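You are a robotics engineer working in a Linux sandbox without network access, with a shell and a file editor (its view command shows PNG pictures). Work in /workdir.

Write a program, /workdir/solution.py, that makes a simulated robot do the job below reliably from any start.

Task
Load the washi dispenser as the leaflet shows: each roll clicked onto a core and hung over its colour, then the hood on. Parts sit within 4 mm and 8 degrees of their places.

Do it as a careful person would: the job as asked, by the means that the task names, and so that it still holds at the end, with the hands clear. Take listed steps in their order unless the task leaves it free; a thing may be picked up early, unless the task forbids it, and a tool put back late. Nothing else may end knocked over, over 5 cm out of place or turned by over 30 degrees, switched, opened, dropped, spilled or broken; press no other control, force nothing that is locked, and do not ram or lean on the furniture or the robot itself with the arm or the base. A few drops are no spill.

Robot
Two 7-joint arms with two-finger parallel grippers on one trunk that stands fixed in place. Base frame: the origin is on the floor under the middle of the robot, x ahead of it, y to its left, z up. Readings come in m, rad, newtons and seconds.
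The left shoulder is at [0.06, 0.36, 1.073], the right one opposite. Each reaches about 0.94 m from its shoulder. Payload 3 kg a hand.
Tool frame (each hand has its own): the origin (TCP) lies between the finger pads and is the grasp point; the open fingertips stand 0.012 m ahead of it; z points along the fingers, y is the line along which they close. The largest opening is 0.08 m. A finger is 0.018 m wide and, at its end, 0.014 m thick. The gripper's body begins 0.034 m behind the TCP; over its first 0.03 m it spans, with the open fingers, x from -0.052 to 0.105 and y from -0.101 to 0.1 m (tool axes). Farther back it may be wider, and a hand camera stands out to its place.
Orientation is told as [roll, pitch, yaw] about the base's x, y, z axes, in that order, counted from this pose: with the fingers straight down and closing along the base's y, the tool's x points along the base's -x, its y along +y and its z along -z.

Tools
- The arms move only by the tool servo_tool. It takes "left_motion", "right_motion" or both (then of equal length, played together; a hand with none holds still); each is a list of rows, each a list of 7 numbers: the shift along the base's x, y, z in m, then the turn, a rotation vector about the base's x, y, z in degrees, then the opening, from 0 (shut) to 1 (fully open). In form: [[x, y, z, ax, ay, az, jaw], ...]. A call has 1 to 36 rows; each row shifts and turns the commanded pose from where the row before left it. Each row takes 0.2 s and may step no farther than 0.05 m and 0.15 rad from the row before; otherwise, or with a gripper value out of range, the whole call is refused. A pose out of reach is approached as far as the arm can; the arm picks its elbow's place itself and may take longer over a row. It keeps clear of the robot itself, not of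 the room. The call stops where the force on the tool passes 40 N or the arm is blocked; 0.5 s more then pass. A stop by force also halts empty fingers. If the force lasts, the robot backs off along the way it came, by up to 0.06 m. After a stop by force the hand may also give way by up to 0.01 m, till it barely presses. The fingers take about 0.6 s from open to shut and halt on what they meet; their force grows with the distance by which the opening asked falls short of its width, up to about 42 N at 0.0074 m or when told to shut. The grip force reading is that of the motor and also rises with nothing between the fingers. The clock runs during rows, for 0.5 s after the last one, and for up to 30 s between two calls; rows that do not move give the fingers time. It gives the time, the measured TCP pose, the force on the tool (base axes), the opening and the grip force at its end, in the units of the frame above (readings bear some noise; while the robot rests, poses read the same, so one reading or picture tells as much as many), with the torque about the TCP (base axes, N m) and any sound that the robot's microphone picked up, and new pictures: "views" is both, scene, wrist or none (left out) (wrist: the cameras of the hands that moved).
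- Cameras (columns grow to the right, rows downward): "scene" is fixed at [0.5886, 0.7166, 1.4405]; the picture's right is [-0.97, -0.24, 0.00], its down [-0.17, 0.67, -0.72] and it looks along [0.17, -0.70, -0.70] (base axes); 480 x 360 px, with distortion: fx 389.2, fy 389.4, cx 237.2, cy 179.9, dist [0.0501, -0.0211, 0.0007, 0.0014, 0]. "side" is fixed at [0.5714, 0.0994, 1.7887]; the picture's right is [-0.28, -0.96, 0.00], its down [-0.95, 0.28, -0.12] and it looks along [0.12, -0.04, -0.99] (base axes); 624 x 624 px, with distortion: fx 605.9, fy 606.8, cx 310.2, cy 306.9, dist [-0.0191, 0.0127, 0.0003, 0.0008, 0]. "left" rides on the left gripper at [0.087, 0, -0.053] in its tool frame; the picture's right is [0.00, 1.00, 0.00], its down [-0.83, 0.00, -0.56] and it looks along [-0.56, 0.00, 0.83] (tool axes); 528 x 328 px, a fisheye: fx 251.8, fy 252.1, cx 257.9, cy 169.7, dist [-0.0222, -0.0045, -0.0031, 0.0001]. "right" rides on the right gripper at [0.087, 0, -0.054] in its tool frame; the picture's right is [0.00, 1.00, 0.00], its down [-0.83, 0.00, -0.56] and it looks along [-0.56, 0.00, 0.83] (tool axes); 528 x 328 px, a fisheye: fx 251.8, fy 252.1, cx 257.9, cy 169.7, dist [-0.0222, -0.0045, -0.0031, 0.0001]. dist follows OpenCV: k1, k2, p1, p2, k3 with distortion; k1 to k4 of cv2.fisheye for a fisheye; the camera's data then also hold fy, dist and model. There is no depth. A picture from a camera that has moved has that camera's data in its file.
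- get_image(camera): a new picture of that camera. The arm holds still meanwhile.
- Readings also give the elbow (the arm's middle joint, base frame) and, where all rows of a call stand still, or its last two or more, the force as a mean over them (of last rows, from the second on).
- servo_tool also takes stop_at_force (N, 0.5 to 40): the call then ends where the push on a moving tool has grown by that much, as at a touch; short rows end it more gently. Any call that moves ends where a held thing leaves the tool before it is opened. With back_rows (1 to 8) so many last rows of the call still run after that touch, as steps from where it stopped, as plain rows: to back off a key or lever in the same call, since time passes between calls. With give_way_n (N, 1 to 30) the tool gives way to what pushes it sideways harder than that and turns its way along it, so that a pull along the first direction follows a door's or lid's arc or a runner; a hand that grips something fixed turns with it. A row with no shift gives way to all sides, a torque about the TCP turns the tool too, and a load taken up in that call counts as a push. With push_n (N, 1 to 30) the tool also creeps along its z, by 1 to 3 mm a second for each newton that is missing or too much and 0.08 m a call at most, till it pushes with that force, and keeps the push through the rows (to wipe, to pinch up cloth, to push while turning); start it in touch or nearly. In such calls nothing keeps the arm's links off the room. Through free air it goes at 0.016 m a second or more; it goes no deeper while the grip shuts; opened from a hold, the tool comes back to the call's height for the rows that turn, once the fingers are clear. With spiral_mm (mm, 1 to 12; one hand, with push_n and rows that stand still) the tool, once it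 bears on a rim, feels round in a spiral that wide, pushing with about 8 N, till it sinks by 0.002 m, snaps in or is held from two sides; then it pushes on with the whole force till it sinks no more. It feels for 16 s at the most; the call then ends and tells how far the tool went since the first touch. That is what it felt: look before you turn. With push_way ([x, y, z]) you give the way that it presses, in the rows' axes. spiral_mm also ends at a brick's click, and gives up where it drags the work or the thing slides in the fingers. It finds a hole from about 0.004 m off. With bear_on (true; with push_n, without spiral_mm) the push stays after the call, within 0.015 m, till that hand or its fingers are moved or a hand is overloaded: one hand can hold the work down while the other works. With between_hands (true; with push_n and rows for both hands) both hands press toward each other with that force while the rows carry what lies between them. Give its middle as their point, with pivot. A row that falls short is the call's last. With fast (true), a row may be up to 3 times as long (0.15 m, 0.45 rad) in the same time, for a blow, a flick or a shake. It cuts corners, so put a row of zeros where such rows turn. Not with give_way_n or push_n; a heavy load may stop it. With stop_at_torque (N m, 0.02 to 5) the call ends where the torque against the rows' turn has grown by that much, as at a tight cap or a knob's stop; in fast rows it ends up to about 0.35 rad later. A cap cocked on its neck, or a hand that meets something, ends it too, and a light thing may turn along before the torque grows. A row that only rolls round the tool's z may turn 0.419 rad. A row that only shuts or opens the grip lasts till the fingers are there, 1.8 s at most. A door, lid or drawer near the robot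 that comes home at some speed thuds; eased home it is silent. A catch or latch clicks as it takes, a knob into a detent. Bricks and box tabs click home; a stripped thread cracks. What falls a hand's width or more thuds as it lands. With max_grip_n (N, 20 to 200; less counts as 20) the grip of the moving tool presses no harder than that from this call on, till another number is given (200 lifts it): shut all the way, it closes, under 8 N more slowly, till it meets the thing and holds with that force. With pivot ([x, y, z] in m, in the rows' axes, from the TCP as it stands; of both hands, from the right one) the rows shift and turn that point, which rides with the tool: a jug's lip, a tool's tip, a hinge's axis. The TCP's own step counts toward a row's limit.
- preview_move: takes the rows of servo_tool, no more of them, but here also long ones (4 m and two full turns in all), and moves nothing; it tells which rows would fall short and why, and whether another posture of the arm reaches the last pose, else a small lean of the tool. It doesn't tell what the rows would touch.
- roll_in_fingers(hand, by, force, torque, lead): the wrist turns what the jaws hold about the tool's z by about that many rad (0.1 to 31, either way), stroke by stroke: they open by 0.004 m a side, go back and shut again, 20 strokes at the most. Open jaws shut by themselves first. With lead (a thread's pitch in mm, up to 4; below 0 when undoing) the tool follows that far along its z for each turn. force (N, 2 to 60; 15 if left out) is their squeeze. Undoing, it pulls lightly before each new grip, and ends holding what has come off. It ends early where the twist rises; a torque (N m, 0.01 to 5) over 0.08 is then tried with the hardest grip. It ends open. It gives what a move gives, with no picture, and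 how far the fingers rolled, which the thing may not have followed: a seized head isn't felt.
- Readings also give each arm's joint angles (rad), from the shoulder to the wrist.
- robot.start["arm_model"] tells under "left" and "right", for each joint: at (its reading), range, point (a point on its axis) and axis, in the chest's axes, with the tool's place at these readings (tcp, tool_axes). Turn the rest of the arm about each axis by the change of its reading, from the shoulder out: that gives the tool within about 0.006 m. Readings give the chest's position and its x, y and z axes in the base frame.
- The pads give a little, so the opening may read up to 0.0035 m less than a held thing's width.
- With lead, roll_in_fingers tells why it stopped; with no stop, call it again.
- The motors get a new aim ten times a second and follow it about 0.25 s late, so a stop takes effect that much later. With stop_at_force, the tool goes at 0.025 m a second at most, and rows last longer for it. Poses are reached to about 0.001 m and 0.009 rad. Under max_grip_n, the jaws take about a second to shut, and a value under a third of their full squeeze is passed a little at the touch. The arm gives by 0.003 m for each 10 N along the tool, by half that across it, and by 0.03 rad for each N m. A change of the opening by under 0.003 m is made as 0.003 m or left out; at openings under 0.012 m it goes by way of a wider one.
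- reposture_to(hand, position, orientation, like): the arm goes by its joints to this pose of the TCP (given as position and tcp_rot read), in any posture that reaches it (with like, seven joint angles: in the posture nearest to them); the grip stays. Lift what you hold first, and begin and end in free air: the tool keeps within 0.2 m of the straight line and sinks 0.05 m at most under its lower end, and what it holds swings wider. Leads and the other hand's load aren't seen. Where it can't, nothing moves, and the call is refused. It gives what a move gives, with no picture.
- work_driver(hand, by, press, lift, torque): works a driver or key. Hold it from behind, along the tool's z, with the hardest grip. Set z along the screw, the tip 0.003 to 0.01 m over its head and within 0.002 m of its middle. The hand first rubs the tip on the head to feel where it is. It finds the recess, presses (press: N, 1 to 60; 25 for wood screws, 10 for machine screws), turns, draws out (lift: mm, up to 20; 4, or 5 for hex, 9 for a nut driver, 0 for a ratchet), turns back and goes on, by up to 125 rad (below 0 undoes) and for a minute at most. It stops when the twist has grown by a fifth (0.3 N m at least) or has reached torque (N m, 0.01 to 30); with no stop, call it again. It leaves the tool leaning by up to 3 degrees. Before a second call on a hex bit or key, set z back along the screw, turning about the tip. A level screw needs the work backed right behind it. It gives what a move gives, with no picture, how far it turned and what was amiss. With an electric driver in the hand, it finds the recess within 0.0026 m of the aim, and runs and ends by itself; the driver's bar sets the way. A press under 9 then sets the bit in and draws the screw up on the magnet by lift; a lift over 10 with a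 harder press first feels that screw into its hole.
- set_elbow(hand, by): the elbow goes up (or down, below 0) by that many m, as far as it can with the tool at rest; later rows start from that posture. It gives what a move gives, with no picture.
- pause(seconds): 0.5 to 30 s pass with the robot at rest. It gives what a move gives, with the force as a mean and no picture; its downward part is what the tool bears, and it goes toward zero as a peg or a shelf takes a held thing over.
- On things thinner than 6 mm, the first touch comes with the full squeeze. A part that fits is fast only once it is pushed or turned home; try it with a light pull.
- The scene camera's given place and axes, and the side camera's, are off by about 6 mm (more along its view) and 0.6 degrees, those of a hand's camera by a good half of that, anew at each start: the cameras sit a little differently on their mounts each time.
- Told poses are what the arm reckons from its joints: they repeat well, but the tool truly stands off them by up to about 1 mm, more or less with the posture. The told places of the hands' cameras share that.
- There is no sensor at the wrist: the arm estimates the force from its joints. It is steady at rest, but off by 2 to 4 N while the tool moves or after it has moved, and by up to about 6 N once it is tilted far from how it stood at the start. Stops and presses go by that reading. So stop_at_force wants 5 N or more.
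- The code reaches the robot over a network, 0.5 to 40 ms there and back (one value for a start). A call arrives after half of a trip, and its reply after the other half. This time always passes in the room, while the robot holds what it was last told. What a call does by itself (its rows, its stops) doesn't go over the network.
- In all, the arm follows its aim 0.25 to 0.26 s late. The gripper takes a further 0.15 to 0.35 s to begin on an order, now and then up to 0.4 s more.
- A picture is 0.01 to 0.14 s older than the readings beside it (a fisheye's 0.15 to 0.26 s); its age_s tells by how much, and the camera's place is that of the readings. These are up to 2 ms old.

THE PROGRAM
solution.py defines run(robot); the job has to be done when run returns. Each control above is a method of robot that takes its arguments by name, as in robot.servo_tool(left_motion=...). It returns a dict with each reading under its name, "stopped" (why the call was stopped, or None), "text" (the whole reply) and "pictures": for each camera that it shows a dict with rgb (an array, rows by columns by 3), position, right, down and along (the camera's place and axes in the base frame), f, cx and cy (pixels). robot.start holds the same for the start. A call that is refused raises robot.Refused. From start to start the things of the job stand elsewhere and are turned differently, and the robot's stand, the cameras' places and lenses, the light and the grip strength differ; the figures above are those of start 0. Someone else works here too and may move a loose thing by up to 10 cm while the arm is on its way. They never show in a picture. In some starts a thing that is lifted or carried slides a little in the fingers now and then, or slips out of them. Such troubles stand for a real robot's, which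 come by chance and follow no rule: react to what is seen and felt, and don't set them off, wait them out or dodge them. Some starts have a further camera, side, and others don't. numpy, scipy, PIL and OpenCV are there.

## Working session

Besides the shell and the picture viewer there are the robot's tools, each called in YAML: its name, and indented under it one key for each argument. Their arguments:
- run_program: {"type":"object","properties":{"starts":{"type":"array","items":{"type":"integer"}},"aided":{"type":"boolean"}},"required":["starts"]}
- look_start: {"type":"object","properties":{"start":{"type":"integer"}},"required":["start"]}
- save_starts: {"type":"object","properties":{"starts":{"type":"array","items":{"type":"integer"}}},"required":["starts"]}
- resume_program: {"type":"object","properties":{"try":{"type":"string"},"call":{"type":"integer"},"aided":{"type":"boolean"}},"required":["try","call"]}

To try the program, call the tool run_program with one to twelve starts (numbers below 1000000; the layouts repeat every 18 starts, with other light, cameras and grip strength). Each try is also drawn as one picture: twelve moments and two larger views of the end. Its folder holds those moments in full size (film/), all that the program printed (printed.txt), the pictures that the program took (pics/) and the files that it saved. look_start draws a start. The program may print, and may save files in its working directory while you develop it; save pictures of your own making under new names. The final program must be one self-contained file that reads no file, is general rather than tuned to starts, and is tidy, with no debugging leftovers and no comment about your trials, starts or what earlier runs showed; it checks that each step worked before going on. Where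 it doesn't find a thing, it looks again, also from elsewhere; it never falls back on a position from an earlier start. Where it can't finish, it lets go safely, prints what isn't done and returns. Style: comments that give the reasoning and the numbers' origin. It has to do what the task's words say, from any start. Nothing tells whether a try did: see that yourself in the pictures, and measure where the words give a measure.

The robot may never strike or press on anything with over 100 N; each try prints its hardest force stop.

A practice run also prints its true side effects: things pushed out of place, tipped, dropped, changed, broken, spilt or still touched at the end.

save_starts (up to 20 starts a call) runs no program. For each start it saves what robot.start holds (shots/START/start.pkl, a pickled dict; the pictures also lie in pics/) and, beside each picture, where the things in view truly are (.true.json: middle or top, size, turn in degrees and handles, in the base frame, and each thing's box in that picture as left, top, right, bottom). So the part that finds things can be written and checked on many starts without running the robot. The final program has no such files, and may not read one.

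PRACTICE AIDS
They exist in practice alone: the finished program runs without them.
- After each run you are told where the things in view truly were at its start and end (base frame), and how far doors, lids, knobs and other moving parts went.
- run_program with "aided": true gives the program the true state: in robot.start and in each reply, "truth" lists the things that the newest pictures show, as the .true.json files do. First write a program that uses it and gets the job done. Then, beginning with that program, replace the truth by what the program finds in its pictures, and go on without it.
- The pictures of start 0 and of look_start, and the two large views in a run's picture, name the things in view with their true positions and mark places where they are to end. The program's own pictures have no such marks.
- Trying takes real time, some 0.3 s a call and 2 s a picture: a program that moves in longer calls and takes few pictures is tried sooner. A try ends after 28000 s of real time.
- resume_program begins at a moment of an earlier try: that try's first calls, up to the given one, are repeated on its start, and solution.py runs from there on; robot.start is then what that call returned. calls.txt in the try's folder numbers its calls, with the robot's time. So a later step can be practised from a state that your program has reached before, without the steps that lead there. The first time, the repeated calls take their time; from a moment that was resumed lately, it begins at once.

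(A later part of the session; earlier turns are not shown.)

View /workdir/v/m.png

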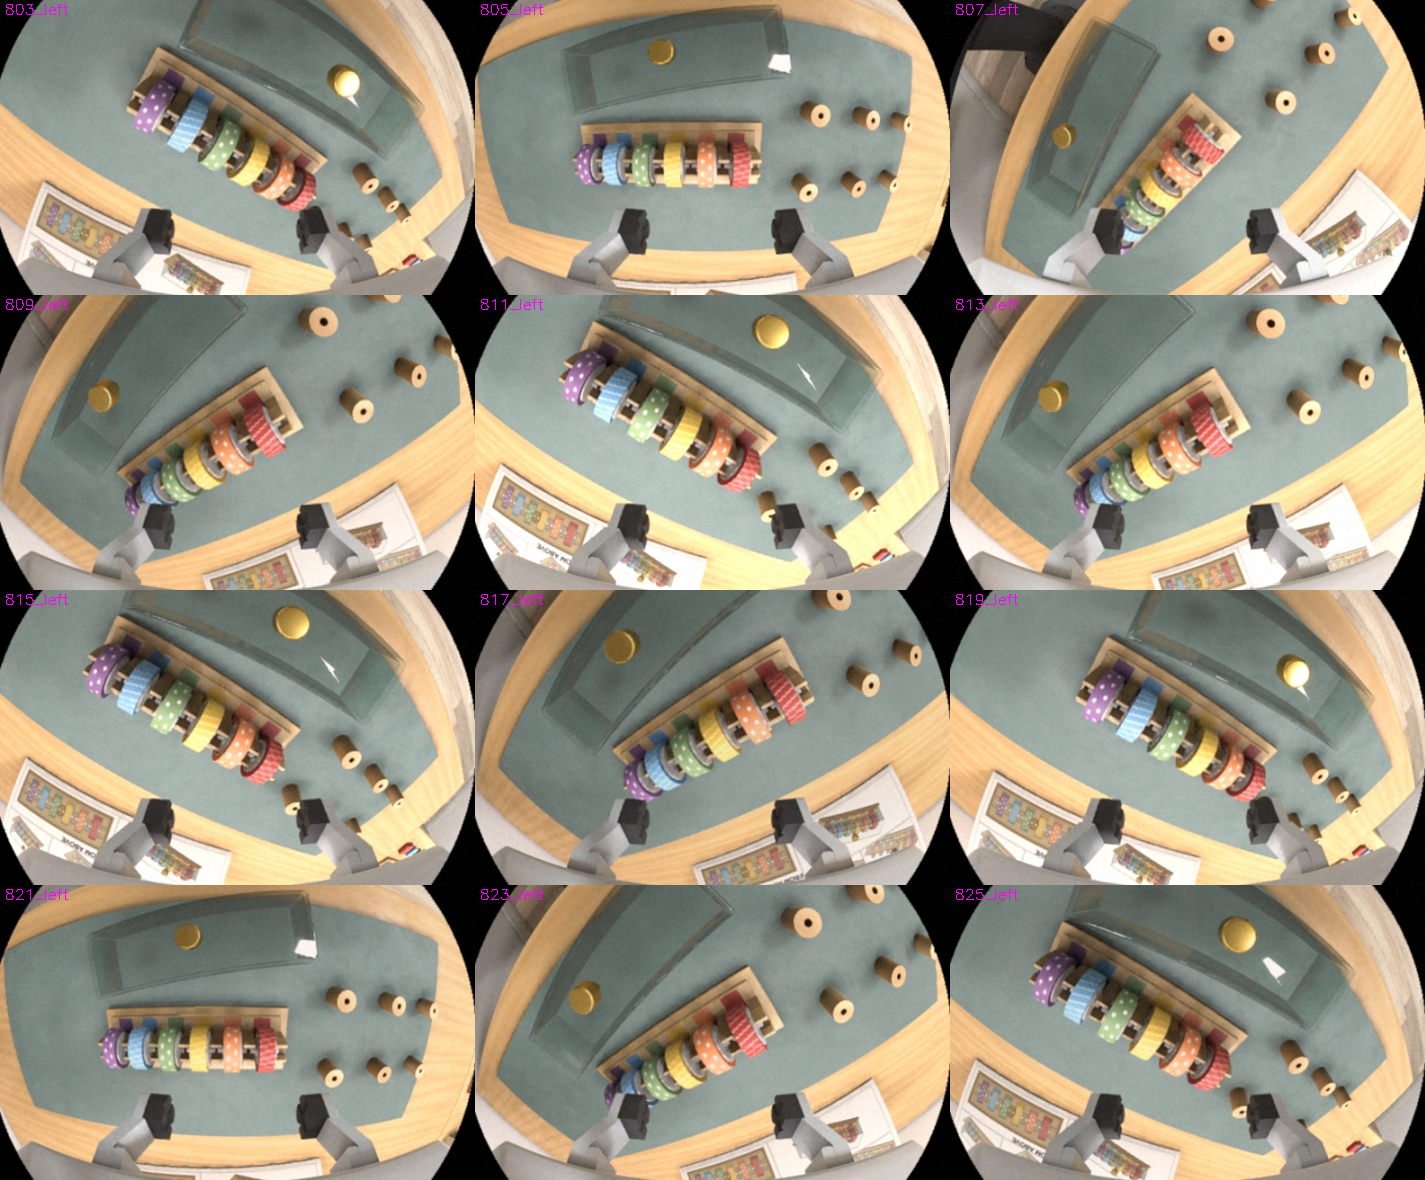

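```bash
cd /workdir; ls src; cat build.sh; grep -n "def cover" -A75 solution.py; grep -n "def check_hung" -A45 solution.py
```

```text
a_head.py
b_arm.py
c_vision.py
d_things.py
e_plan.py
f_eyes.py
g_job.py
#!/bin/bash
cd /workdir
cat src/a_head.py src/b_arm.py src/c_vision.py src/d_things.py src/e_plan.py src/f_eyes.py src/g_job.py > v/clean.py
if [ "$1" = clean ]; then cp v/clean.py solution.py; else cat v/clean.py dev/log.py $@ > solution.py; fi
python -m py_compile solution.py && wc -l v/clean.py
377:    def cover(self, points):
378-        """Marks what these points surround as hidden."""
379-        cv2.fillConvexPoly(self.clear, cv2.convexHull(self.project(points).round().astype(np.int32)), 0)
380-
381-    def balance(self):
382-        """Takes the camera's colour cast out. `shares` then tells how well each pixel fits each material."""
383-        log = np.log(self.rgb * self.arm.gains + 4)
384-        chroma = log[..., ::2] - log[..., 1:2]
385-        fits = []
386-        for own in np.float32(list(CHROMA.values())):
387-            # Glare pales a colour and shade deepens it, by about a third; its hue stays.
388-            depth = np.clip(chroma @ own / (own @ own + 1e-9), 0.72, 1.8)
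389-            fits.append(np.exp(-np.sum((chroma - depth[..., None] * own) ** 2, axis=-1) / (2 * 0.06 ** 2)))
390-        self.shares = dict(zip(CHROMA, fits / (np.sum(fits, axis=0) + 0.01)))
391-        # A clear wall has no colour, but dims what is behind it by a tenth or so: only steps in this layer count.
392-        self.shares["glass"] = -6 * log.mean(axis=-1)
393-
394-    @property
395-    def camera(self):
396-        return self.tool @ self.arm.mount
397-
398-    def project(self, points, camera=None):
399-        """The pixels of points, by OpenCV's fisheye model."""
400-        camera = self.camera if camera is None else camera
401-        local = (points - camera[:3, 3]) @ camera[:3, :3]
402-        off_axis = np.hypot(local[..., 0], local[..., 1]) + 1e-12
403-        theta = np.minimum(np.arctan2(off_axis, local[..., 2]), 1.5)
404-        scale = theta * np.polyval([*self.lens["dist"][::-1], 1], theta ** 2) / off_axis
405-        lens = self.lens
406-        return local[..., :2] * scale[..., None] * (lens["f"], lens["fy"]) + (lens["cx"], lens["cy"])
407-
408-    @staticmethod
409-    def read(layer, pixels):
410-        """The values of a picture-sized layer at the pixels (at least two axes of them); 0 outside."""
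411-        where = pixels.reshape(len(pixels), -1, 2).astype(np.float32)
412-        return cv2.remap(layer, where, None, cv2.INTER_LINEAR).reshape(pixels.shape[:-1] + layer.shape[2:])
413-
414-    def shows(self, points, blocks=()):
415-        """Which of the points are in the picture and behind neither the hand nor any of the blocks."""
416-        shown = self.read(self.clear, self.project(points)[None])[0] > 0.99
417-        if blocks:
418-            sight = unit(self.camera[:3, 3] - points)[:, None] * np.arange(2, 90, 4)[:, None] * MM
419-            shown &= clearance(points[:, None] + sight, blocks) > 0
420-        return shown
421-
422-    def scale(self, point):
423-        """The length that one pixel spans at the point."""
424-        return np.linalg.norm(point - self.camera[:3, 3]) / self.lens["f"]
425-
426-
427-@dataclass
428-class Part:
429-    """A convex part of a thing. The parts of one thing are stacked along its z."""
430-    corners: np.ndarray
431-    material: str
432-    side: int = 1               # 1: the material lies inside the outline, -1: outside
433-    skirt: float = 0.0          # a side wall this high lies under it, whose foot could be taken for the outline
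434-
435-
436-def along_ring(ring, spacing):
437-    """Evenly spaced points on a closed line, and the way along it at each."""
438-    steps = np.roll(ring, -1, axis=0) - ring
439-    ends = np.cumsum(np.linalg.norm(steps, axis=1))
440-    count = int(np.clip(ends[-1] / spacing, 8, 200))
441-    at = (np.arange(count) + 0.5) * ends[-1] / count
442-    index = np.searchsorted(ends, at)
443-    along = unit(steps[index])
444-    return ring[index] + steps[index] - along * (ends[index] - at)[:, None], along
445-
446-
447-def outlines(parts, view, pose, spacing):
448-    """The stretches of outline where the camera should see a material end, `spacing` pixels from point to point.
449-
450-    Yields the material, the points, the way along the outline and the way toward the material, in the base frame.
451-    """
452-    eye = (view.camera[:3, 3] - pose[:3, 3]) @ pose[:3, :3]
--
1736:    def cover(self):
1737-        scene, hood = self.scene, self.scene.hood
1738-        # The rolls are checked once more, unless the hood is over them already, but badly, and veils them.
1739-        if clearance(apply(hood.pose, hood.outline()) * (1, 1, 0), scene.dispenser.blocks()) > 0:
1740-            self.check_hung(scene.rolls, self.look_around(scene.dispenser.pose[:3, 3] + AXLE_Z * Z))
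1741-            if scene.missing() or not all(roll.placed for roll in scene.rolls):
1742-                return
1743-        views = self.look_around(hood.pose[:3, 3] - 0.04 * Z)
1744-        if not self.eyes.confirm(hood, views):
1745-            return
1746-        plan = self.planner.plan(hood, BY_KNOB, [(0, scene.place(hood))])
1747-        if plan is None:
1748-            raise Unfinished("no grip gets at the hood")
1749-        # The plinth is 5 mm high, so a hood that stops half of that too high stands on it and not around it.
1750-        if self.bring(hood, plan, lambda view: self.over_dispenser(hood, view), hood.hover, 2.5 * MM, views=views):
1751-            seat = scene.place(hood)[:3, 3]
1752-            knob = hood.knob(self.look_around(seat - 0.02 * Z), seat)
1753-            # With one wall on the plinth the knob would be 2.5 mm too high, and the lean would put it 7 mm aside.
1754-            # Too low it cannot be, though glare on its top may make it look so.
1755-            miss = knob.pose[:3, 3] - seat
1756-            hood.placed = knob.agreement > 0.3 and np.hypot(*miss[:2]) < 4 * MM and miss[2] < 2 * MM
1757-
1758-    # -- the end --------------------------------------------------------------------------------------------------
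1759-
1760-    def withdraw(self):
1761-        """Sets down what a hand may still hold, and brings both hands clear."""
1762-        for arm in self.arms if self.scene.board is not None else ():
1763-            if arm.opening == 0:
1764-                arm.feel(raised(arm.aim, self.scene.board[2, 3] + 15 * MM - arm.aim[2, 3]), 6)
1765-                arm.jaws(FROM_ABOVE.opening)
1766-            self.park(arm)
1767-
1768-
1769-def run(robot):
1770-    job = Job(robot)
1771-    try:
1772-        job.do()
1773-    except (Unfinished, robot.Refused) as reason:
1774-        undone = [thing.name for thing in (*job.scene.rolls, job.scene.hood) if not thing.placed]
1775-        print(f"Not finished: {reason}. Not in place: {', '.join(undone)}.")
1776-    finally:
1777-        job.withdraw()
1718:    def check_hung(self, rolls, views):
1719-        if self.eyes.confirm(self.scene.dispenser, views):
1720-            for roll in rolls:
1721-                roll.placed = self.eyes.confirm(roll, views) and self.scene.hangs(roll)
1722-
1723-    # -- the hood -------------------------------------------------------------------------------------------------
1724-
1725-    def clear_hood_away(self):
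1726-        """Sets the hood down well away from all else, as it may block a fallen roll. Returns False if it can't."""
1727-        scene, hood = self.scene, self.scene.hood
1728-        standing = shift(-scene.board[:3, 3] - HOOD_FOOT * Z) @ scene.board
1729-        spots = scene.free_spots(hood, hood.pose[:3, 3], np.linalg.norm(HOOD_HALF) + 10 * MM)
1730-        plan = self.planner.plan(hood, BY_KNOB, [(cost, shift(spot) @ standing) for cost, spot in spots])
1731-        if plan is None or distance(plan.target, hood.pose) < 0.05:
1732-            return False
1733-        self.set_down(hood, plan, self.look_around(hood.pose[:3, 3] - 0.04 * Z))
1734-        return True
1735-
1736-    def cover(self):
1737-        scene, hood = self.scene, self.scene.hood
1738-        # The rolls are checked once more, unless the hood is over them already, but badly, and veils them.
1739-        if clearance(apply(hood.pose, hood.outline()) * (1, 1, 0), scene.dispenser.blocks()) > 0:
1740-            self.check_hung(scene.rolls, self.look_around(scene.dispenser.pose[:3, 3] + AXLE_Z * Z))
1741-            if scene.missing() or not all(roll.placed for roll in scene.rolls):
1742-                return
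1743-        views = self.look_around(hood.pose[:3, 3] - 0.04 * Z)
1744-        if not self.eyes.confirm(hood, views):
1745-            return
1746-        plan = self.planner.plan(hood, BY_KNOB, [(0, scene.place(hood))])
1747-        if plan is None:
1748-            raise Unfinished("no grip gets at the hood")
1749-        # The plinth is 5 mm high, so a hood that stops half of that too high stands on it and not around it.
1750-        if self.bring(hood, plan, lambda view: self.over_dispenser(hood, view), hood.hover, 2.5 * MM, views=views):
1751-            seat = scene.place(hood)[:3, 3]
1752-            knob = hood.knob(self.look_around(seat - 0.02 * Z), seat)
1753-            # With one wall on the plinth the knob would be 2.5 mm too high, and the lean would put it 7 mm aside.
1754-            # Too low it cannot be, though glare on its top may make it look so.
1755-            miss = knob.pose[:3, 3] - seat
1756-            hood.placed = knob.agreement > 0.3 and np.hypot(*miss[:2]) < 4 * MM and miss[2] < 2 * MM
1757-
1758-    # -- the end --------------------------------------------------------------------------------------------------
1759-
1760-    def withdraw(self):
1761-        """Sets down what a hand may still hold, and brings both hands clear."""
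1762-        for arm in self.arms if self.scene.board is not None else ():
1763-            if arm.opening == 0:
```

```bash
cd /workdir; grep -n "def confirm" -A50 solution.py; grep -n "def lose" -A20 solution.py; grep -n "^def run" -A60 solution.py
```

```text
1270:    def confirm(self, thing, views):
1271-        """Measures the thing anew where it should be. If it isn't there, it is missing."""
1272-        found = thing.measure(views, self.scene.screens(thing))
1273-        if found.sight < 0.15:
1274-            return True         # too little of it is in sight to say anything new
1275-        if found.agreement < thing.sure - 0.1:
1276-            thing.lose()
1277-            return False
1278-        self.scene.update(thing, found.pose)
1279-        return True
1280-
1281-    def review(self, view, but):
1282-        """Marks as missing whatever the view should show plainly and doesn't: someone has moved it."""
1283-        for thing in self.scene.things:
1284-            if thing is not but and not thing.placed and view.scale(thing.pose[:3, 3]) < 1.1 * MM:
1285-                found = fit(thing.parts(), [view], thing.pose, thing.spread, self.scene.screens(thing), (4, 2))
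1286-                if found.sight > 0.6 and found.agreement < thing.sure - 0.3:
1287-                    thing.lose()
1288-
1289-    @staticmethod
1290-    def core(views, guess):
1291-        """The frame of a core that stands on its post within 12 mm of the guess, or None."""
1292-        pose, = scan(CORE_PARTS, views, [guess], grid(span(0.012, 0.002), span(0.012, 0.002), (0,)), 2 * MM)
1293-        found = fit(CORE_PARTS, views, pose, (3, 3, 0.3, 0, 0, 0), reaches=WIDE[1:])
1294-        return found.pose if found.agreement > 0.5 else None
1295-
1296-
1297-# ---------------------------------------------------------------------------------------------------------------------
1298-# The job
1299-# ---------------------------------------------------------------------------------------------------------------------
1300-# Angles between the fingers and a thing's axis, and what each costs. A lean buys reach but leaves less pad on the rim.
1301-FROM_ABOVE = Hold({0: 0, -12: 0.6, 12: 0.6, -24: 1.6, 24: 1.6, -33: 3, -45: 6, 45: 6})
1302-# A roll that slips rim first onto the dispenser's steps would be sent rolling, as far as off the table. So it crosses
1303-# them canted, well past the 19 degrees (atan of its half width over its radius) at which it falls on its side.
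1304-ACROSS = Hold({side * lean: cost for side in (-1, 1) for lean, cost in ((90, 0), (80, 1), (100, 1), (70, 3), (110, 3))},
1305-              cants=(30, -30, 0))
1306-HALF_WAY = Hold({-45: 0, -38: 1, 45: 1.5, 54: 1.5, -54: 1.5, -135: 1, -126: 1.5, 135: 1, 126: 1.5, -90: 3, 90: 3})
1307-EITHER_END = Hold({end + lean: cost for end in (0, 180) for lean, cost in FROM_ABOVE.leans.items()})
1308-BY_KNOB = Hold(FROM_ABOVE.leans, width=20 * MM, opening=46 * MM, back=(0, 8 * MM))
1309-# For a roll that has fallen into a tight place: with the very fingertips.
1310-BY_TIPS = replace(EITHER_END, opening=53 * MM, back=(10 * MM, 15 * MM))
1311-CARRY_STEP = 30 * MM        # 0.15 m/s with something in the hand
1312-HIGH = 0.19                 # over the board: a move by the joints may sink 0.05 m, and the hood on is 0.09 m tall
1313-# Where to aim, try by try, in the dispenser's axes: twice where the picture says, then 2 mm (the play) around that.
1314-SECOND_TRIES = np.array([(0, 0, 0), (0, 0, 0), (2, 0, 0), (-2, 0, 0), (0, 2, 0), (0, -2, 0)]) * MM
1315-
1316-
1317-def by_faces(roll):
1318-    """The grip on the top of a roll that stands or leans: above its pins, and with 5 mm of pad on it at least."""
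1319-    def tipped_up(pose):
1320-        """The jaws tip it up about its foot. Past a lean of 28 degrees, a finger that clears the uprights has less
613:    def lose(self, pose=None):
614-        self.last, self.pose, self.placed = (self.pose if pose is None else pose)[:3, 3], None, False
615-
616-    def measure(self, views, blocks):
617-        """The best sighting within 16 mm of where the thing should be."""
618-        shifted = scan(self.parts(), views, [self.pose], grid(span(0.016, 0.002), span(0.016, 0.002), (0,)), 2 * MM)
619-        return best_fit(self.parts(), views, [self.pose, *shifted], self.spread, blocks)
620-
621-
622-class Dispenser(Thing):
623-    name = "dispenser"
624-    material, radius, heights = "wood", PLATE[1], (PLATE[2],)
625-    spread, sure = (3, 3, 0.3, 0, 0, 2), 0.5
626-
627-    @staticmethod
628-    def parts():
629-        patches = [Part(box((PATCH_HALF, PATCH_HALF), PLINTH[2]) + (PATCH_X, y, 0), colour)
630-                   for colour, y in zip(COLOURS, BAY_Y)]
631-        return [Part(box(PLATE, PLATE[2]), "wood", skirt=PLATE[2]), *patches]
632-
633-    def guesses(self, views, point, thorough):
1769:def run(robot):
1770-    job = Job(robot)
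1771-    try:
1772-        job.do()
1773-    except (Unfinished, robot.Refused) as reason:
1774-        undone = [thing.name for thing in (*job.scene.rolls, job.scene.hood) if not thing.placed]
1775-        print(f"Not finished: {reason}. Not in place: {', '.join(undone)}.")
1776-    finally:
1777-        job.withdraw()
```

```bash
cd /workdir; sed -n 1326,1735p solution.py
```

```text
        return aligned(pose, foot + ROLL_HALF * unit(axis * (1, 1, 0)) + ROLL_R * Z, unit(pose[:3, 2] * (1, 1, 0)))

    opening = min(30 * MM + 4 * ROLL_R * abs(roll.pose[2, 2]), FULL_OPENING)      # so that its leaning top fits in
    return Hold({-90: 3, 90: 3}, 16 * MM, opening, back=(19 * MM, 29 * MM), hinge=X, spare=0, stand=tipped_up)


def by_edges(dispenser):
    """The grip on a roll that is hooked on an upright: down beside the row of them, on what sticks out of it."""
    def beside(pose):
        local = np.linalg.inv(dispenser.pose) @ pose
        # It sticks out on the side that its upper face looks to; if it stands, on the side where its middle is.
        side = np.copysign(1, local[0, 2] * local[2, 2] if abs(local[2, 2]) > 0.3 else local[0, 3])
        # The pads' middle is half a finger's width (9 mm) and a gap of 3 mm from the uprights.
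        stand = dispenser.pose @ shift((side * (UPRIGHT[0] + 12 * MM), local[1, 3], PLINTH[2] + ROLL_R))
        if distance(stand, pose) > ROLL_R or abs(local[0, 2]) < 0.5:
            return pose
        return aligned(pose, stand[:3, 3], np.copysign(1, local[0, 2]) * stand[:3, 0])

    return Hold({-90: 3, 90: 3}, opening=56 * MM, stand=beside)


class Dropped(Exception):
    """The hand has lost what it held."""


class Job:
    def __init__(self, robot):
        self.arms = [Arm(robot, "left"), Arm(robot, "right")]
        self.scene = Scene()
        self.eyes = Eyes(robot, self.arms, self.scene)
        self.planner = Planner(self.arms, self.scene)

    def do(self):
        """Takes one step after another, each chosen by how things stand. Without trouble there are about 25."""
        self.survey()
        for _ in range(100):
            waiting = [roll for roll in self.scene.rolls if not roll.placed]
            if self.scene.missing():
                self.find(self.scene.missing()[0])
            elif waiting:
                # They go in the leaflet's order; only a roll that no grip can get at waits for the others to make room.
                if not (any(self.advance(roll) for roll in waiting) or self.clear_hood_away()):
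                    raise Unfinished(f"no grip gets at the {waiting[0].name}")
            elif not self.scene.hood.placed:
                self.cover()
            else:
                return
        raise Unfinished("too many steps went wrong")

    # -- getting about --------------------------------------------------------------------------------------------

    def high(self, pose):
        return raised(pose, max(0, self.scene.board[2, 3] + HIGH - pose[2, 3]))

    def travel(self, arm, goal, q_goal, onward=()):
        """Brings the empty hand to the goal, in a posture from which it can go on through the stops `onward`."""
        self.park(self.planner.other(arm))
        stops = self.planner.free_way(arm, goal, q_goal, onward)
        if stops is not None:
            return arm.move(*stops)
        arm.move(self.high(arm.aim))
        return self.swing(arm, self.high(goal), arm.chain.moved(q_goal, self.high(goal))) and arm.move(goal)

    def swing(self, arm, goal, q_goal, splits=2):
        """Goes by the joints, which takes the tool on a curve. Where that swings out too far, it goes in halves."""
        postures = np.linspace(arm.q, q_goal, 15)
        tools = arm.chain.forward(postures)[0]
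        clear = not splits or self.planner.hand_clearance(tools, arm.opening).min() > 15 * MM
        if clear and arm.reposture(goal, q_goal):
            return True
        middle = shift((arm.aim[:3, 3] + goal[:3, 3]) / 2 - tools[7, :3, 3]) @ tools[7]
        return (splits > 0 and self.swing(arm, middle, arm.chain.moved(postures[7], middle), splits - 1)
                and self.swing(arm, goal, q_goal, splits - 1))

    def park(self, arm):
        if distance(arm.aim, PARKED[arm.side]) > 0.02:
            arm.move(self.high(arm.aim))
            goal = PARKED[arm.side], self.planner.parked[arm]
            if not self.swing(arm, *goal):
                arm.move(*self.planner.free_way(arm, *goal) or [arm.aim])

    def look(self, point, yaw, lean, reach, arms=None):
        """A view of the point from the given side, as a list that is empty if no arm has a pose for it."""
        choices = []
        for arm in arms or self.arms:
            cost, tool, q = self.planner.viewpoint(arm, point, yaw, lean, reach)
            resting = distance(arm.aim, PARKED[arm.side]) < 0.02
            choices.append((cost + resting, arm, tool, q))      # rather the arm that is at work already
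        cost, arm, tool, q = min(choices, key=lambda choice: choice[0])
        return [self.eyes.view(arm)] if np.isfinite(cost) and self.travel(arm, tool, q) else []

    def look_around(self, point, arms=None):
        """Views from two sides, 70 degrees apart, which tell depth as one cannot."""
        return self.look(point, -35, 0, 0.2, arms) + self.look(point, 35, 0, 0.2, arms)

    # -- finding things -------------------------------------------------------------------------------------------

    def survey(self):
        scene = self.scene
        for x, y, z, lean in ((0.5, 0.2, 1.12, 15), (0.45, 0.22, 1.18, 5), (0.58, 0.22, 1.1, 25)):
            for arm, side in zip(self.arms, (1, -1)):
                arm.opening = FULL_OPENING
                arm.move(shift((x, side * y, z)) @ spin(Y, lean) @ DOWN)
            views = self.calibrate([self.eyes.view(arm) for arm in self.arms])
            if views:
                break
            self.withdraw()
        else:
            raise Unfinished("the board with the dispenser was not found")
        self.find_cores(views)
        for thing in scene.missing():
            found = self.eyes.search(thing, views, thorough=False)
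            if found:
                thing.pose = found.pose
                if found.agreement < thing.sure - 0.1:
                    thing.lose()

    def calibrate(self, overview):
        """Shows each camera its half of the table, and the dispenser from all sides. Returns the views, or None."""
        scene = self.scene
        found = self.eyes.find_board(overview) and self.eyes.search(scene.dispenser, overview, thorough=False)
        if not found or found.agreement < 0.3:
            return None
        scene.dispenser.pose = found.pose
        views, edges = [], []
        for arm, side, places in zip(self.arms, (1, -1), ((0.26, 0.04), (-0.38, -0.17))):
            for y in places:
                views += self.look(apply(scene.board, np.array([[0.045, y, 0]]))[0], 0, 15, 0.3, [arm])
            own = []
            for yaw, lean in ((30, 35), (-10, -22), (-70, -10), (-90, 30), (-40, 10), (10, 5), (50, 0)):
                if len(own) < 4:
                    for view in self.look(found.pose[:3, 3], side * yaw, lean, 0.22, [arm]):
                        views.append(view)
                        own += filter(None, [self.eyes.gauge(view)])
            if len(own) < 3:
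                return None
            edges += own
        return views if self.eyes.calibrate(edges, overview) else None

    def find_cores(self, views):
        """Takes more views along the board until they show a core for every roll."""
        cores = self.eyes.find_cores(views)
        for y, yaw in grid((0.24, 0.08, -0.08, -0.24), (0, -50)):
            if len(cores) < len(COLOURS):
                views = views + self.look(apply(self.scene.board, np.array([[0, y, SEAT_Z]]))[0], yaw, 15, 0.24)
                cores = self.eyes.find_cores(views)
        self.scene.cores, self.scene.posts = cores, list(cores)

    def check_posts(self):
        """Looks at every post again, as a core that is still needed may have been overlooked."""
        for post in self.scene.posts:
            views = self.look_around(post[:3, 3])
            if views and self.eyes.core(views, post) is not None:
                self.scene.cores.append(post)
        if not self.scene.cores:
            raise Unfinished("no core is left on the posts")

    def find(self, thing):
        """Looks for a missing thing, first around where it was and then all over the table, until it is sure."""
        board = self.scene.board
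        places = [(point, 0, 0.3) for point in apply(board, grid((0.1, -0.1), (0, -0.22, -0.44, 0.22, 0.44), (0,)))]
        places += [(point, yaw, 0.25) for point, _, _ in places for yaw in (-60, 60)]
        if thing.last is not None:
            places[:0] = [(np.append(thing.last[:2], board[2, 3]), yaw, 0.26) for yaw in (0, -50, 50)]
        for point, yaw, reach in places:
            views = self.look(point, yaw, 15, reach)
            found = views and self.eyes.search(thing, views, thorough=True)
            if found and found.agreement > thing.sure - 0.25:
                # Only close pictures taken after that one count, since the thing may still have been on the move.
                views = self.look_around(found.pose[:3, 3])
                found = views and self.eyes.search(thing, views, thorough=True)
                # They show 150 points of a roll's outline or more; its likeness on leaflet or bay matches 20 at most.
                if found and found.agreement > thing.sure - 0.1 and found.evidence > 35:
                    self.scene.update(thing, found.pose)
                    return
        raise Unfinished(f"the {thing.name} was not found")

    # -- what every move of a thing shares ------------------------------------------------------------------------

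    def pick(self, thing, plan, views):
        """Takes the thing after a last look. Returns False, with the hand empty and clear, if that failed."""
        arm, planned = plan.arm, thing.pose
        hover = raised(plan.take, HOVER)
        arm.opening = plan.hold.opening
        if self.travel(arm, hover, arm.chain.moved(plan.q, hover), [plan.take, *plan.stops()]):
            view = self.eyes.view(arm)
            if self.eyes.confirm(thing, [view, *views]):
                self.eyes.review(view, but=thing)
            # The plan holds as long as the change is within the room that it left around the hand.
            if self.scene.missing() or distance(planned, thing.pose) > 4 * MM:
                return False
            frame = thing.nearest_like(thing.pose, planned)
            if turn_between(frame, planned) > 6:
                return False
            frame = plan.hold.frame(frame)
            take = self.planner.backed_off(frame @ shift(-plan.grip[:3, 3]) @ plan.grip, thing, frame, plan.hold)
            if arm.move(raised(take, 25 * MM)) and not arm.feel(take, 12):
                arm.jaws(0)
                if abs(arm.width - plan.hold.width) < 6 * MM:
                    plan.take, plan.grip = take, np.linalg.inv(frame) @ arm.pose
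                    return True
                self.let_go(plan)
            arm.move(hover)
        self.planner.failed[arm].append(plan.take)
        return False

    @staticmethod
    def let_go(plan):
        """Opens in two stages, so that the thing comes to rest between the pads before they leave it."""
        plan.arm.jaws(np.clip(plan.arm.width + 2 * MM, plan.hold.width, plan.hold.opening))
        plan.arm.jaws(plan.hold.opening)

    @staticmethod
    def check_grip(plan):
        if "left the tool" in (plan.arm.stopped or "") or abs(plan.arm.width - plan.hold.width) > 8 * MM:
            raise Dropped

    def carry(self, plan, *stops):
        arrived = plan.arm.move(*stops, step=CARRY_STEP)
        self.check_grip(plan)
        return arrived

    def lower(self, plan, put, near):
        """Lowers the held thing, by feel from `near` over its place. Returns how far over its place it came to rest."""
        if self.carry(plan, raised(put, near)):
            plan.arm.feel(raised(put, -4 * MM), 6)
            self.check_grip(plan)
        return plan.arm.pose[2, 3] - put[2, 3]

    def bring(self, thing, plan, aim, near, slack, fasten=None, views=()):
        """Takes the thing, sets it on its target and lets go. Returns whether it got there.

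        `aim` finds the target in a view from over it. The thing is there when it comes to rest no more than `slack`
        too high and `fasten`, if given, has worked. Where that fails, the thing goes back to where it came from.
        """
        if not self.pick(thing, plan, views):
            return False
        arm, held = plan.arm, np.linalg.inv(plan.grip)
        axes = self.scene.dispenser.pose[:3, :3]
        done = False
        try:
            stops = [*plan.stops()[:-1], raised(plan.put, thing.hover)]
            for offset in SECOND_TRIES:
                if not self.carry(plan, *stops):
                    break
                view = self.eyes.view(arm)
                if not plan.hold.stand:     # a roll that is only being freed needs no measuring
                    found = thing.in_hand(view, held)
                    if found.agreement > thing.sure - 0.2:
                        held = np.linalg.inv(view.tool) @ found.pose
                target = aim(view)
                if target is None:
                    break
                put = shift(axes @ offset) @ thing.nearest_like(target, plan.put @ held) @ np.linalg.inv(held)
                if turn_between(put, plan.put) > 20:
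                    break       # it has turned in the fingers by more than the plan left room for
                done = self.lower(plan, put, near) < slack and (fasten is None or fasten(arm, put))
                if done:
                    break
                stops = [raised(arm.aim, put[2, 3] + thing.hover - arm.aim[2, 3])]
            if not done:
                self.planner.failed[arm].append(plan.put)
                put = shift(thing.pose[:3, 3] - (plan.take @ held)[:3, 3]) @ plan.take
                stops = arm.aim, *reversed(plan.stops()[1:-1]), put
                self.carry(plan, *(raised(pose, plan.height - pose[2, 3]) for pose in stops))
                self.lower(plan, put, 25 * MM)
            thing.pose = arm.pose @ held
        except Dropped:
            done = False
            thing.lose(arm.pose)
        self.let_go(plan)
        arm.move(raised(arm.aim, HOVER))
        return done

    def set_down(self, thing, plan, views=()):
        # A roll that was gripped standing and is laid flat has the fingertips under it: it is let go where they touch.
        under = max(0, -clearance(apply(plan.put, finger_points(plan.hold.width)), self.scene.floor()))
        self.bring(thing, plan, lambda view: plan.target, near=12 * MM + under, slack=5 * MM + under, views=views)

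    def over_dispenser(self, thing, view):
        """The place of a roll or the hood, from a new measure of the dispenser; None if that has gone."""
        return self.scene.place(thing) if self.eyes.confirm(self.scene.dispenser, [view]) else None

    # -- the rolls ------------------------------------------------------------------------------------------------

    def advance(self, roll):
        """Tries the roll's next step. Returns False, having done nothing, if there is no way to."""
        step, next_hold = (self.toward_bay, HALF_WAY) if roll.cored else (self.toward_core, FROM_ABOVE)
        holds = EITHER_END, BY_TIPS, by_faces(roll), by_edges(self.scene.dispenser)
        return step(roll) or any(self.shift_aside(roll, hold, next_hold) for hold in holds)

    def toward_core(self, roll):
        if not self.scene.cores:
            self.check_posts()
        # The best core is the one that is easiest to take again, and of equals the one with the shortest way.
        cores = np.array(self.scene.cores)
        costs = self.planner.ease(roll, cores, HALF_WAY) + distance(cores, self.scene.dispenser.pose) / 0.1
        costs[distance(cores, roll.pose) < ROLL_R] = 0      # a roll that has fallen onto a core stays with that one
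        for index in np.argsort(costs):
            pressers = [arm for arm in self.arms if self.planner.ease(roll, cores[[index]], FROM_ABOVE, [arm])[0] < 6]
            if not pressers:
                continue
            # A roll that is awkward for the arm that reaches the core is first laid where that arm has it easy.
            if (self.planner.ease(roll, [roll.pose], FROM_ABOVE, pressers)[0] > 4
                    and self.shift_aside(roll, FROM_ABOVE, FROM_ABOVE, pressers)):
                return True
            plan = self.planner.plan(roll, FROM_ABOVE, [(0, cores[index])])
            if plan:
                self.give_core(roll, plan, index)
                return True
        return False

    def shift_aside(self, roll, hold, next_hold, next_arms=None):
        """Sets the roll down on a free spot, if there is one where the next grip is easier."""
        def ease(frames):
            return 2 * self.planner.ease(roll, frames, next_hold, next_arms)

        if hold.stand:
            rests = [upright(ROLL_R * Z, azimuth, 90) for azimuth in range(0, 360, 90)]
        else:
            lying = spin(X, 180 * (roll.pose[2, 2] < 0 and roll.cored))
            rests = [raised(lying, -apply(lying, roll.outline())[:, 2].min())]
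        spots = self.scene.free_spots(roll, roll.pose[:3, 3], 45 * MM)
        targets = [(cost, shift(spot) @ rest) for cost, spot in spots for rest in rests]
        plan = self.planner.plan(roll, hold, targets, ease)
        if plan is None or ease([plan.target])[0] + 2 > ease([roll.pose])[0]:
            return False
        self.set_down(roll, plan)
        return True

    def give_core(self, roll, plan, index):
        """Presses the roll onto the core. It is fast when the click was heard, or when the core came up with it."""
        bare = False

        def aim(view):
            """If the post is bare, the core may be stuck in the roll; lowering the roll tells."""
            nonlocal bare
            core = self.eyes.core([view], plan.target)
            bare = core is None
            return plan.target if bare else core

        def click(arm, put):
            heard = arm.text
            if not arm.stopped:
                return False        # the roll met nothing
            if arm.pose[2, 3] - put[2, 3] > 5 * MM:     # the catch is 2 mm short of home, so this is the hub's edge
                arm.seek_hole()
                heard = arm.text
                put = raised(arm.pose, put[2, 3] - arm.pose[2, 3])
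                if arm.pose[2, 3] - put[2, 3] > 5 * MM:
                    return False
            # Harder and harder, up to just under the 40 N at which the arm stops; it gives 3 mm for each 10 N.
            for force in (23, 28, 33, 37):
                if "snap" not in heard:
                    arm.feel(raised(put, -17 * MM), force)
                    self.check_grip(plan)
                    heard = arm.text
                    arm.play(way(arm.aim, [put]))
            return "snap" in heard or bare

        if self.bring(roll, plan, aim, near=22 * MM, slack=HUB_TOP + ROLL_HALF + 3 * MM, fasten=click):
            roll.cored, roll.last = True, None
        if roll.cored or bare:
            del self.scene.cores[index]

    def toward_bay(self, roll):
        """Hangs the roll; or first stands it on its rim near its bay, if all that costs less than the grip as it is."""
        bay = self.scene.place(roll)
        if self.scene.hangs(roll):      # it has slipped from the fingers right into its bay
            self.check_hung([roll], self.look_around(bay[:3, 3]))
            return True
        hangers = [arm for arm in self.arms if np.isfinite(self.planner.ease(roll, [bay], ACROSS, [arm])[0])]
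        if not hangers:
            return False

        def ease(frames):
            return self.planner.ease(roll, frames, ACROSS, hangers)

        direct, detour = self.planner.plan(roll, ACROSS, [(0, bay)]), None
        worth = ease([roll.pose])[0] if direct else np.inf
        if worth > 4:
            spots = self.scene.free_spots(roll, bay[:3, 3], 40 * MM)
            stands = [(cost + abs(yaw) / 45, shift(spot + ROLL_R * Z) @ spin(Z, yaw) @ shift(-bay[:3, 3]) @ bay)
                      for cost, spot in spots for yaw in range(-135, 181, 45)]
            detours = [self.planner.plan(roll, hold, stands, ease) for hold in (HALF_WAY, by_faces(roll))]
            detour = min(filter(None, detours), key=lambda plan: plan.cost, default=None)
        if detour and detour.cost < worth:
            self.set_down(roll, detour)
        elif direct and self.bring(roll, direct, lambda view: self.over_dispenser(roll, view), 36 * MM, 3 * MM):
            self.check_hung([roll], [self.eyes.view(direct.arm)])
        return bool(direct or detour)

    def check_hung(self, rolls, views):
        if self.eyes.confirm(self.scene.dispenser, views):
            for roll in rolls:
                roll.placed = self.eyes.confirm(roll, views) and self.scene.hangs(roll)

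    # -- the hood -------------------------------------------------------------------------------------------------

    def clear_hood_away(self):
        """Sets the hood down well away from all else, as it may block a fallen roll. Returns False if it can't."""
        scene, hood = self.scene, self.scene.hood
        standing = shift(-scene.board[:3, 3] - HOOD_FOOT * Z) @ scene.board
        spots = scene.free_spots(hood, hood.pose[:3, 3], np.linalg.norm(HOOD_HALF) + 10 * MM)
        plan = self.planner.plan(hood, BY_KNOB, [(cost, shift(spot) @ standing) for cost, spot in spots])
        if plan is None or distance(plan.target, hood.pose) < 0.05:
            return False
        self.set_down(hood, plan, self.look_around(hood.pose[:3, 3] - 0.04 * Z))
        return True
```

```bash
cd /workdir; sed -n 1170,1272p solution.py; grep -n "def hangs" -A14 solution.py; grep -n "^class Roll" -A95 solution.py; ls -d runs/* 2>/dev/null | tail -3; ls
```

```text
            view.balance()
        found = fit(BOARD_PARTS, views, pose, (10, 10, 10, 0, 0, 2))
        self.scene.board = found.pose
        return found.agreement > 0.3

    def gauge(self, view):
        """The dispenser's edges in one view, or None. Each view gets its own fit, as the camera may be 6 mm off."""
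        dispenser = self.scene.dispenser
        shifts = grid(span(0.016, 0.002), span(0.016, 0.002), (0,))
        pose, = scan(dispenser.parts(), [view], [dispenser.pose], shifts, 2.5 * MM)
        found = fit(dispenser.parts(), [view], pose, (3, 3, 5, 1, 1, 2), [dispenser.uprights(pose)])
        if found.agreement > 0.4 and found.sight > 0.3:
            return find_edges(dispenser.parts(), view, found.pose, 1.5, [dispenser.uprights(found.pose)])
        return None

    def calibrate(self, edges, overview):
        """Finds how the cameras truly sit: only with the true mounts do all views of the dispenser agree on its pose.

        Returns False if they can't be made to agree, as when the dispenser was moved between them.
        """
        guess, told = self.scene.dispenser.pose, [arm.mount for arm in self.arms]
        # The spreads of the dispenser's pose, of each mount and of the tool's pose in each view, by the robot's notes.
        spreads = [(5, 5, 5, 0, 0, 2)] + [(3, 3, 3, 0.4, 0.4, 0.4)] * 2
        spreads += [(0.4, 0.4, 0.4, 0.08, 0.08, 0.08)] * len(edges)
        spreads = np.multiply(spreads, (MM, MM, MM, 1, 1, 1))

        def poses(values):
            changes = [nudge(each) for each in values.reshape(-1, 6) * spreads]
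            return guess @ changes[0], dict(zip(self.arms, np.matmul(told, changes[1:3]))), changes[3:]

        def misses(values):
            dispenser, mounts, errors = poses(values)
            return np.concatenate([each.misses(dispenser, each.view.tool @ error @ mounts[each.view.arm])
                                   for each, error in zip(edges, errors)])

        values = np.zeros(spreads.size)
        for tolerance in (10, 3, 0.8):
            values = settle(misses, values, tolerance)
        hits = np.split(np.abs(misses(values)) < 1.2, np.cumsum([len(each.points) for each in edges[:-1]]))
        if min(each.mean() for each in hits) < 0.6:
            return False
        self.scene.dispenser.pose, mounts, _ = poses(values)
        for arm in self.arms:
            arm.mount = mounts[arm]
        board = raised(self.scene.board, self.scene.dispenser.pose[2, 3] - self.scene.board[2, 3])
        self.scene.board = fit(BOARD_PARTS, overview, board, (5, 5, 0, 0, 0, 1)).pose
        return True

    def find_cores(self, views):
        """The frames of the cores that stand on posts."""
        cores = []
        for point in self.patches(views, "white", SEAT_Z + HUB_TOP, FLANGE_R + 2 * MM, 12, on_board=True):
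            core = self.core(nearest(views, point), shift(point - HUB_TOP * Z))
            if core is not None and all(distance(core, other) > 2 * FLANGE_R for other in cores):
                cores.append(core)
        return cores

    # -- searching ------------------------------------------------------------------------------------------------

    def patches(self, views, material, height, radius, count, on_board=False):
        """Where, at that height over board or table, the views agree most on a patch of the material of that size."""
        step = 4 * MM
        xs, ys = span(0.3, step), span(0.6, step)
        points = apply(self.scene.board, grid(xs, ys, (0,))).reshape(len(xs), len(ys), 3)
        floor = self.scene.floor_height(points)
        points[..., 2] = floor + height
        votes, weights = 0, 0
        for view in views:
            pixels = view.project(points)
            rays = view.camera[:3, 3] - points
            # Near and steep views count most.
            weight = view.read(view.clear, pixels) * np.abs(0.3 * rays[..., 2] / np.sum(rays ** 2, axis=-1)) ** 3
            votes, weights = votes + weight * view.read(view.shares[material], pixels), weights + weight
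        votes = votes / (weights + 0.01) * (floor == self.scene.board[2, 3] if on_board else 1)
        away = np.hypot(*np.meshgrid(*[span(1.5 * radius, step)] * 2)) / radius
        middle, rim = 1.0 * (away < 1), 1.0 * (abs(away - 1.25) < 0.25)
        votes = cv2.filter2D(votes, -1, middle / middle.sum() - rim / rim.sum())
        tops = (votes == cv2.dilate(votes, np.ones((11, 11)))) & (votes > 0.03)
        tops &= clearance(points[..., None, :], self.scene.room()) > 0      # the leaflet has pictures of everything
        return points[tops][np.argsort(-votes[tops])[:count]]

    def search(self, thing, views, thorough):
        """The likeliest sighting of a missing thing, or None. Unless `thorough`, it must lie as such things do."""
        best = None
        for height in thing.heights if thorough else thing.heights[:1]:
            for point in self.patches(views, thing.material, height, thing.radius, 3, thing is self.scene.dispenser):
                near = nearest(views, point)
                # With so many poses to try, something always fits one view; so of two views, both must show it.
                guesses = thing.guesses(near, point, thorough) if len(near) >= (len(views) if thorough else 1) else []
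                if guesses:
                    found = best_fit(thing.parts(), near, guesses, thing.spread, self.scene.screens(thing))
                    # A dozen points of outline can agree by chance, as with the wood's grain.
                    if found.sight > 0.35 and found.evidence > (best.evidence if best else 12):
                        best = found
                        if best.agreement > thing.sure + 0.15:
                            return best
        return best

    # -- close looks ----------------------------------------------------------------------------------------------

    def confirm(self, thing, views):
        """Measures the thing anew where it should be. If it isn't there, it is missing."""
        found = thing.measure(views, self.scene.screens(thing))
816:    def hangs(self, roll):
817-        """Whether the roll is in its bay, with 1 mm and 2 degrees less than the task allows for what is mismeasured."""
818-        bay = self.place(roll)
819-        return distance(roll.pose, bay) < 3 * MM and abs(roll.pose[:3, 2] @ bay[:3, 2]) > np.cos(np.radians(6))
820-
821-    def update(self, thing, pose):
822-        thing.pose = pose
823-        if thing is self.dispenser:
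824-            for carried in self.things:
825-                if carried.placed:
826-                    carried.pose = self.place(carried)
827-
828-    def floor_height(self, points, margin=0.0):
829-        """The height of the board or the table under the points."""
830-        local = (points - self.board[:3, 3]) @ self.board[:3, :2]
645:class Roll(Thing):
646-    # It may lie, stand, sit on a post, or have fallen on the bays or on the hood.
647-    radius, heights = 27 * MM, np.array([9, 22, 41, 58, 72]) * MM
648-    spread, sure = (4, 4, 4, 8, 8, 0), 0.65
649-    symmetry, turn_cost = 10, 0         # any of the hand's turns will do
650-    hover = 48 * MM         # held this far over its place, it hides neither a core nor a bay
651-
652-    def __init__(self, colour):
653-        self.material, self.name = colour, colour + " roll"
654-        self.cored = False
655-
656-    def parts(self, width=np.inf):
657-        tape = drum(ROLL_R, -ROLL_HALF, ROLL_HALF)
658-        cards = [drum(CARD_R, side * (ROLL_HALF + 0.01 * MM)) for side in (1, -1)]
659-        if self.cored:
660-            pins = [drum(PIN_R, HUB_TOP, PIN_Z), drum(PIN_R, -PIN_Z, FLANGE_Z)]
661-            return [Part(tape, self.material), FLANGE, *(Part(corners, "white") for corners in [cards[0], *pins])]
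662-        # Without a core the roll goes oval in a grip of that width, along y. The pads make it read 1.5 mm short.
663-        oval = (1, min(1, (width + 1.5 * MM) / (2 * ROLL_R)), 1)
664-        return [Part(tape * oval, self.material), *(Part(corners * oval, "white") for corners in cards)]
665-
666-    def guesses(self, views, point, thorough):
667-        tilts = range(0, 181 if self.cored else 91, 18) if thorough or self.cored else (0, 15)
668-        poses = [upright(point, azimuth, tilt) for tilt in tilts
669-                 for azimuth in np.linspace(0, 360, 1 + round(15 * np.sin(np.radians(tilt))), endpoint=False)]
670-        shifts = grid(span(0.015, 0.003), span(0.015, 0.003), span(0.006, 0.006))
671-        return scan(self.parts(), views, poses, shifts, 2.5 * MM, count=3)
672-
673-    def measure(self, views, blocks):
674-        found = super().measure(views, blocks)
675-        # The flange's side is known from the post, until the roll has once gone missing. Edge-on it doesn't show.
676-        facing = max(abs(unit(view.camera[:3, 3] - found.pose[:3, 3]) @ found.pose[:3, 2]) for view in views)
677-        if self.cored and self.last is not None and facing > 0.3:
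678-            flipped = fit(self.parts(), views, found.pose @ spin(X, 180), self.spread, blocks)
679-            if flipped.evidence > 1.1 * abs(found.evidence):
680-                return flipped
681-        return found
682-
683-    def in_hand(self, view, held):
684-        """The pads centre a roll and square it up; it can only slide and turn in their plane."""
685-        parts = self.parts(view.width)
686-        guess = view.tool @ shift(held[:3, 3] * (1, 0, 1)) @ spin(Y, np.degrees(np.arctan2(held[0, 2], held[2, 2])))
687-        if abs(guess[2, 2]) > 0.7 and view.camera[2, 3] < guess[2, 3] - ROLL_HALF:
688-            # Its underside is in shade and takes on the colour of the ground, so from below it would be mismeasured.
689-            found = Sighting(guess, 0, 0, 0)
690-        else:
691-            shifts = grid(span(0.014, 0.002), (0,), span(0.014, 0.002)) @ view.tool[:3, :3].T
692-            others = scan(parts, [view], [guess @ spin(Y, turn) for turn in span(24, 4)], shifts, 1.5 * MM, count=4)
693-            found = best_fit(parts, [view], [guess, *others], self.spread)
694-        view.cover(apply(found.pose, parts[0].corners))
695-        return found
696-
697-    def outline(self):
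698-        pins = [(0, 0, -PIN_Z), (0, 0, PIN_Z)] if self.cored else np.empty((0, 3))
699-        return np.vstack([drum(ROLL_R, -ROLL_HALF, ROLL_HALF, count=12), pins])
700-
701-    def blocks(self):
702-        frame = around(self.pose[:3, 3], self.pose[:3, 2])
703-        cos, sin = abs(frame[2, 2]), abs(frame[2, 0])
704-        half_x = ROLL_R * cos + (ROLL_HALF + MM) * sin
705-        top = (self.outline() @ frame[2, :3]).max()
706-        return [block(frame, half_x, ROLL_R, top, min(half_x, ROLL_R) * cos)]
707-
708-    @staticmethod
709-    def over_ground(scene, frames, points):
710-        """How high the points are over what the fingertips must not touch, and which way is up."""
711-        ground = scene.floor_height(points, margin=4 * MM)
712-        for step, margin in zip(scene.dispenser.blocks(), (4 * MM, 2.5 * MM)):
713-            ground = np.where(clearance(points[..., None, :] * (1, 1, 0), [step]) < margin, step[-1] + MM, ground)
714-        return points[..., 2] - ground, Z
715-
716-    @staticmethod
717-    def nearest_like(target, pose):
718-        """Of the poses that come to the same as the target, the one least turned from `pose`."""
719-        return aligned(pose, target[:3, 3], target[:3, 2])
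720-
721-
722-class Hood(Thing):
723-    name = "hood"
724-    material, radius, heights = "yellow", 13 * MM, np.array([73, 90, 110, 130, 55, 35]) * MM     # of its knob
725-    spread, sure = (3, 3, 3, 2, 4, 2), 0.5
726-    symmetry, turn_cost = 180, 2        # with the jaws along its length, the camera sees both its ends
727-    hover = 65 * MM         # its rim is then 12 mm over the hung rolls
728-
729-    @staticmethod
730-    def parts(width=None):
731-        # The eye looks through two walls, but through only one where it sees out of the open bottom.
732-        rim = HOOD_FOOT + 1.2 * MM      # where the rounded edge shows
733-        return [Part(box(HOOD_HALF, rim, HOOD_ROOF), "glass"), Part(box(HOOD_HALF - HOOD_WALL, rim), "glass", side=-1),
734-                *KNOB_PARTS]
735-
736-    @staticmethod
737-    def knob(views, point):
738-        pose, = scan(KNOB_PARTS, views, [shift(point)], grid(*[span(0.012, 0.002)] * 3), 2 * MM)
739-        return fit(KNOB_PARTS, views, pose, (3, 3, 3, 0, 0, 0))
740-
runs/050_start7017
runs/050_start7018
runs/050_start7019
__pycache__
build.sh
dev
pics
runs
shots
solution.py
src
ss.sh
start0
sum.sh
v
```

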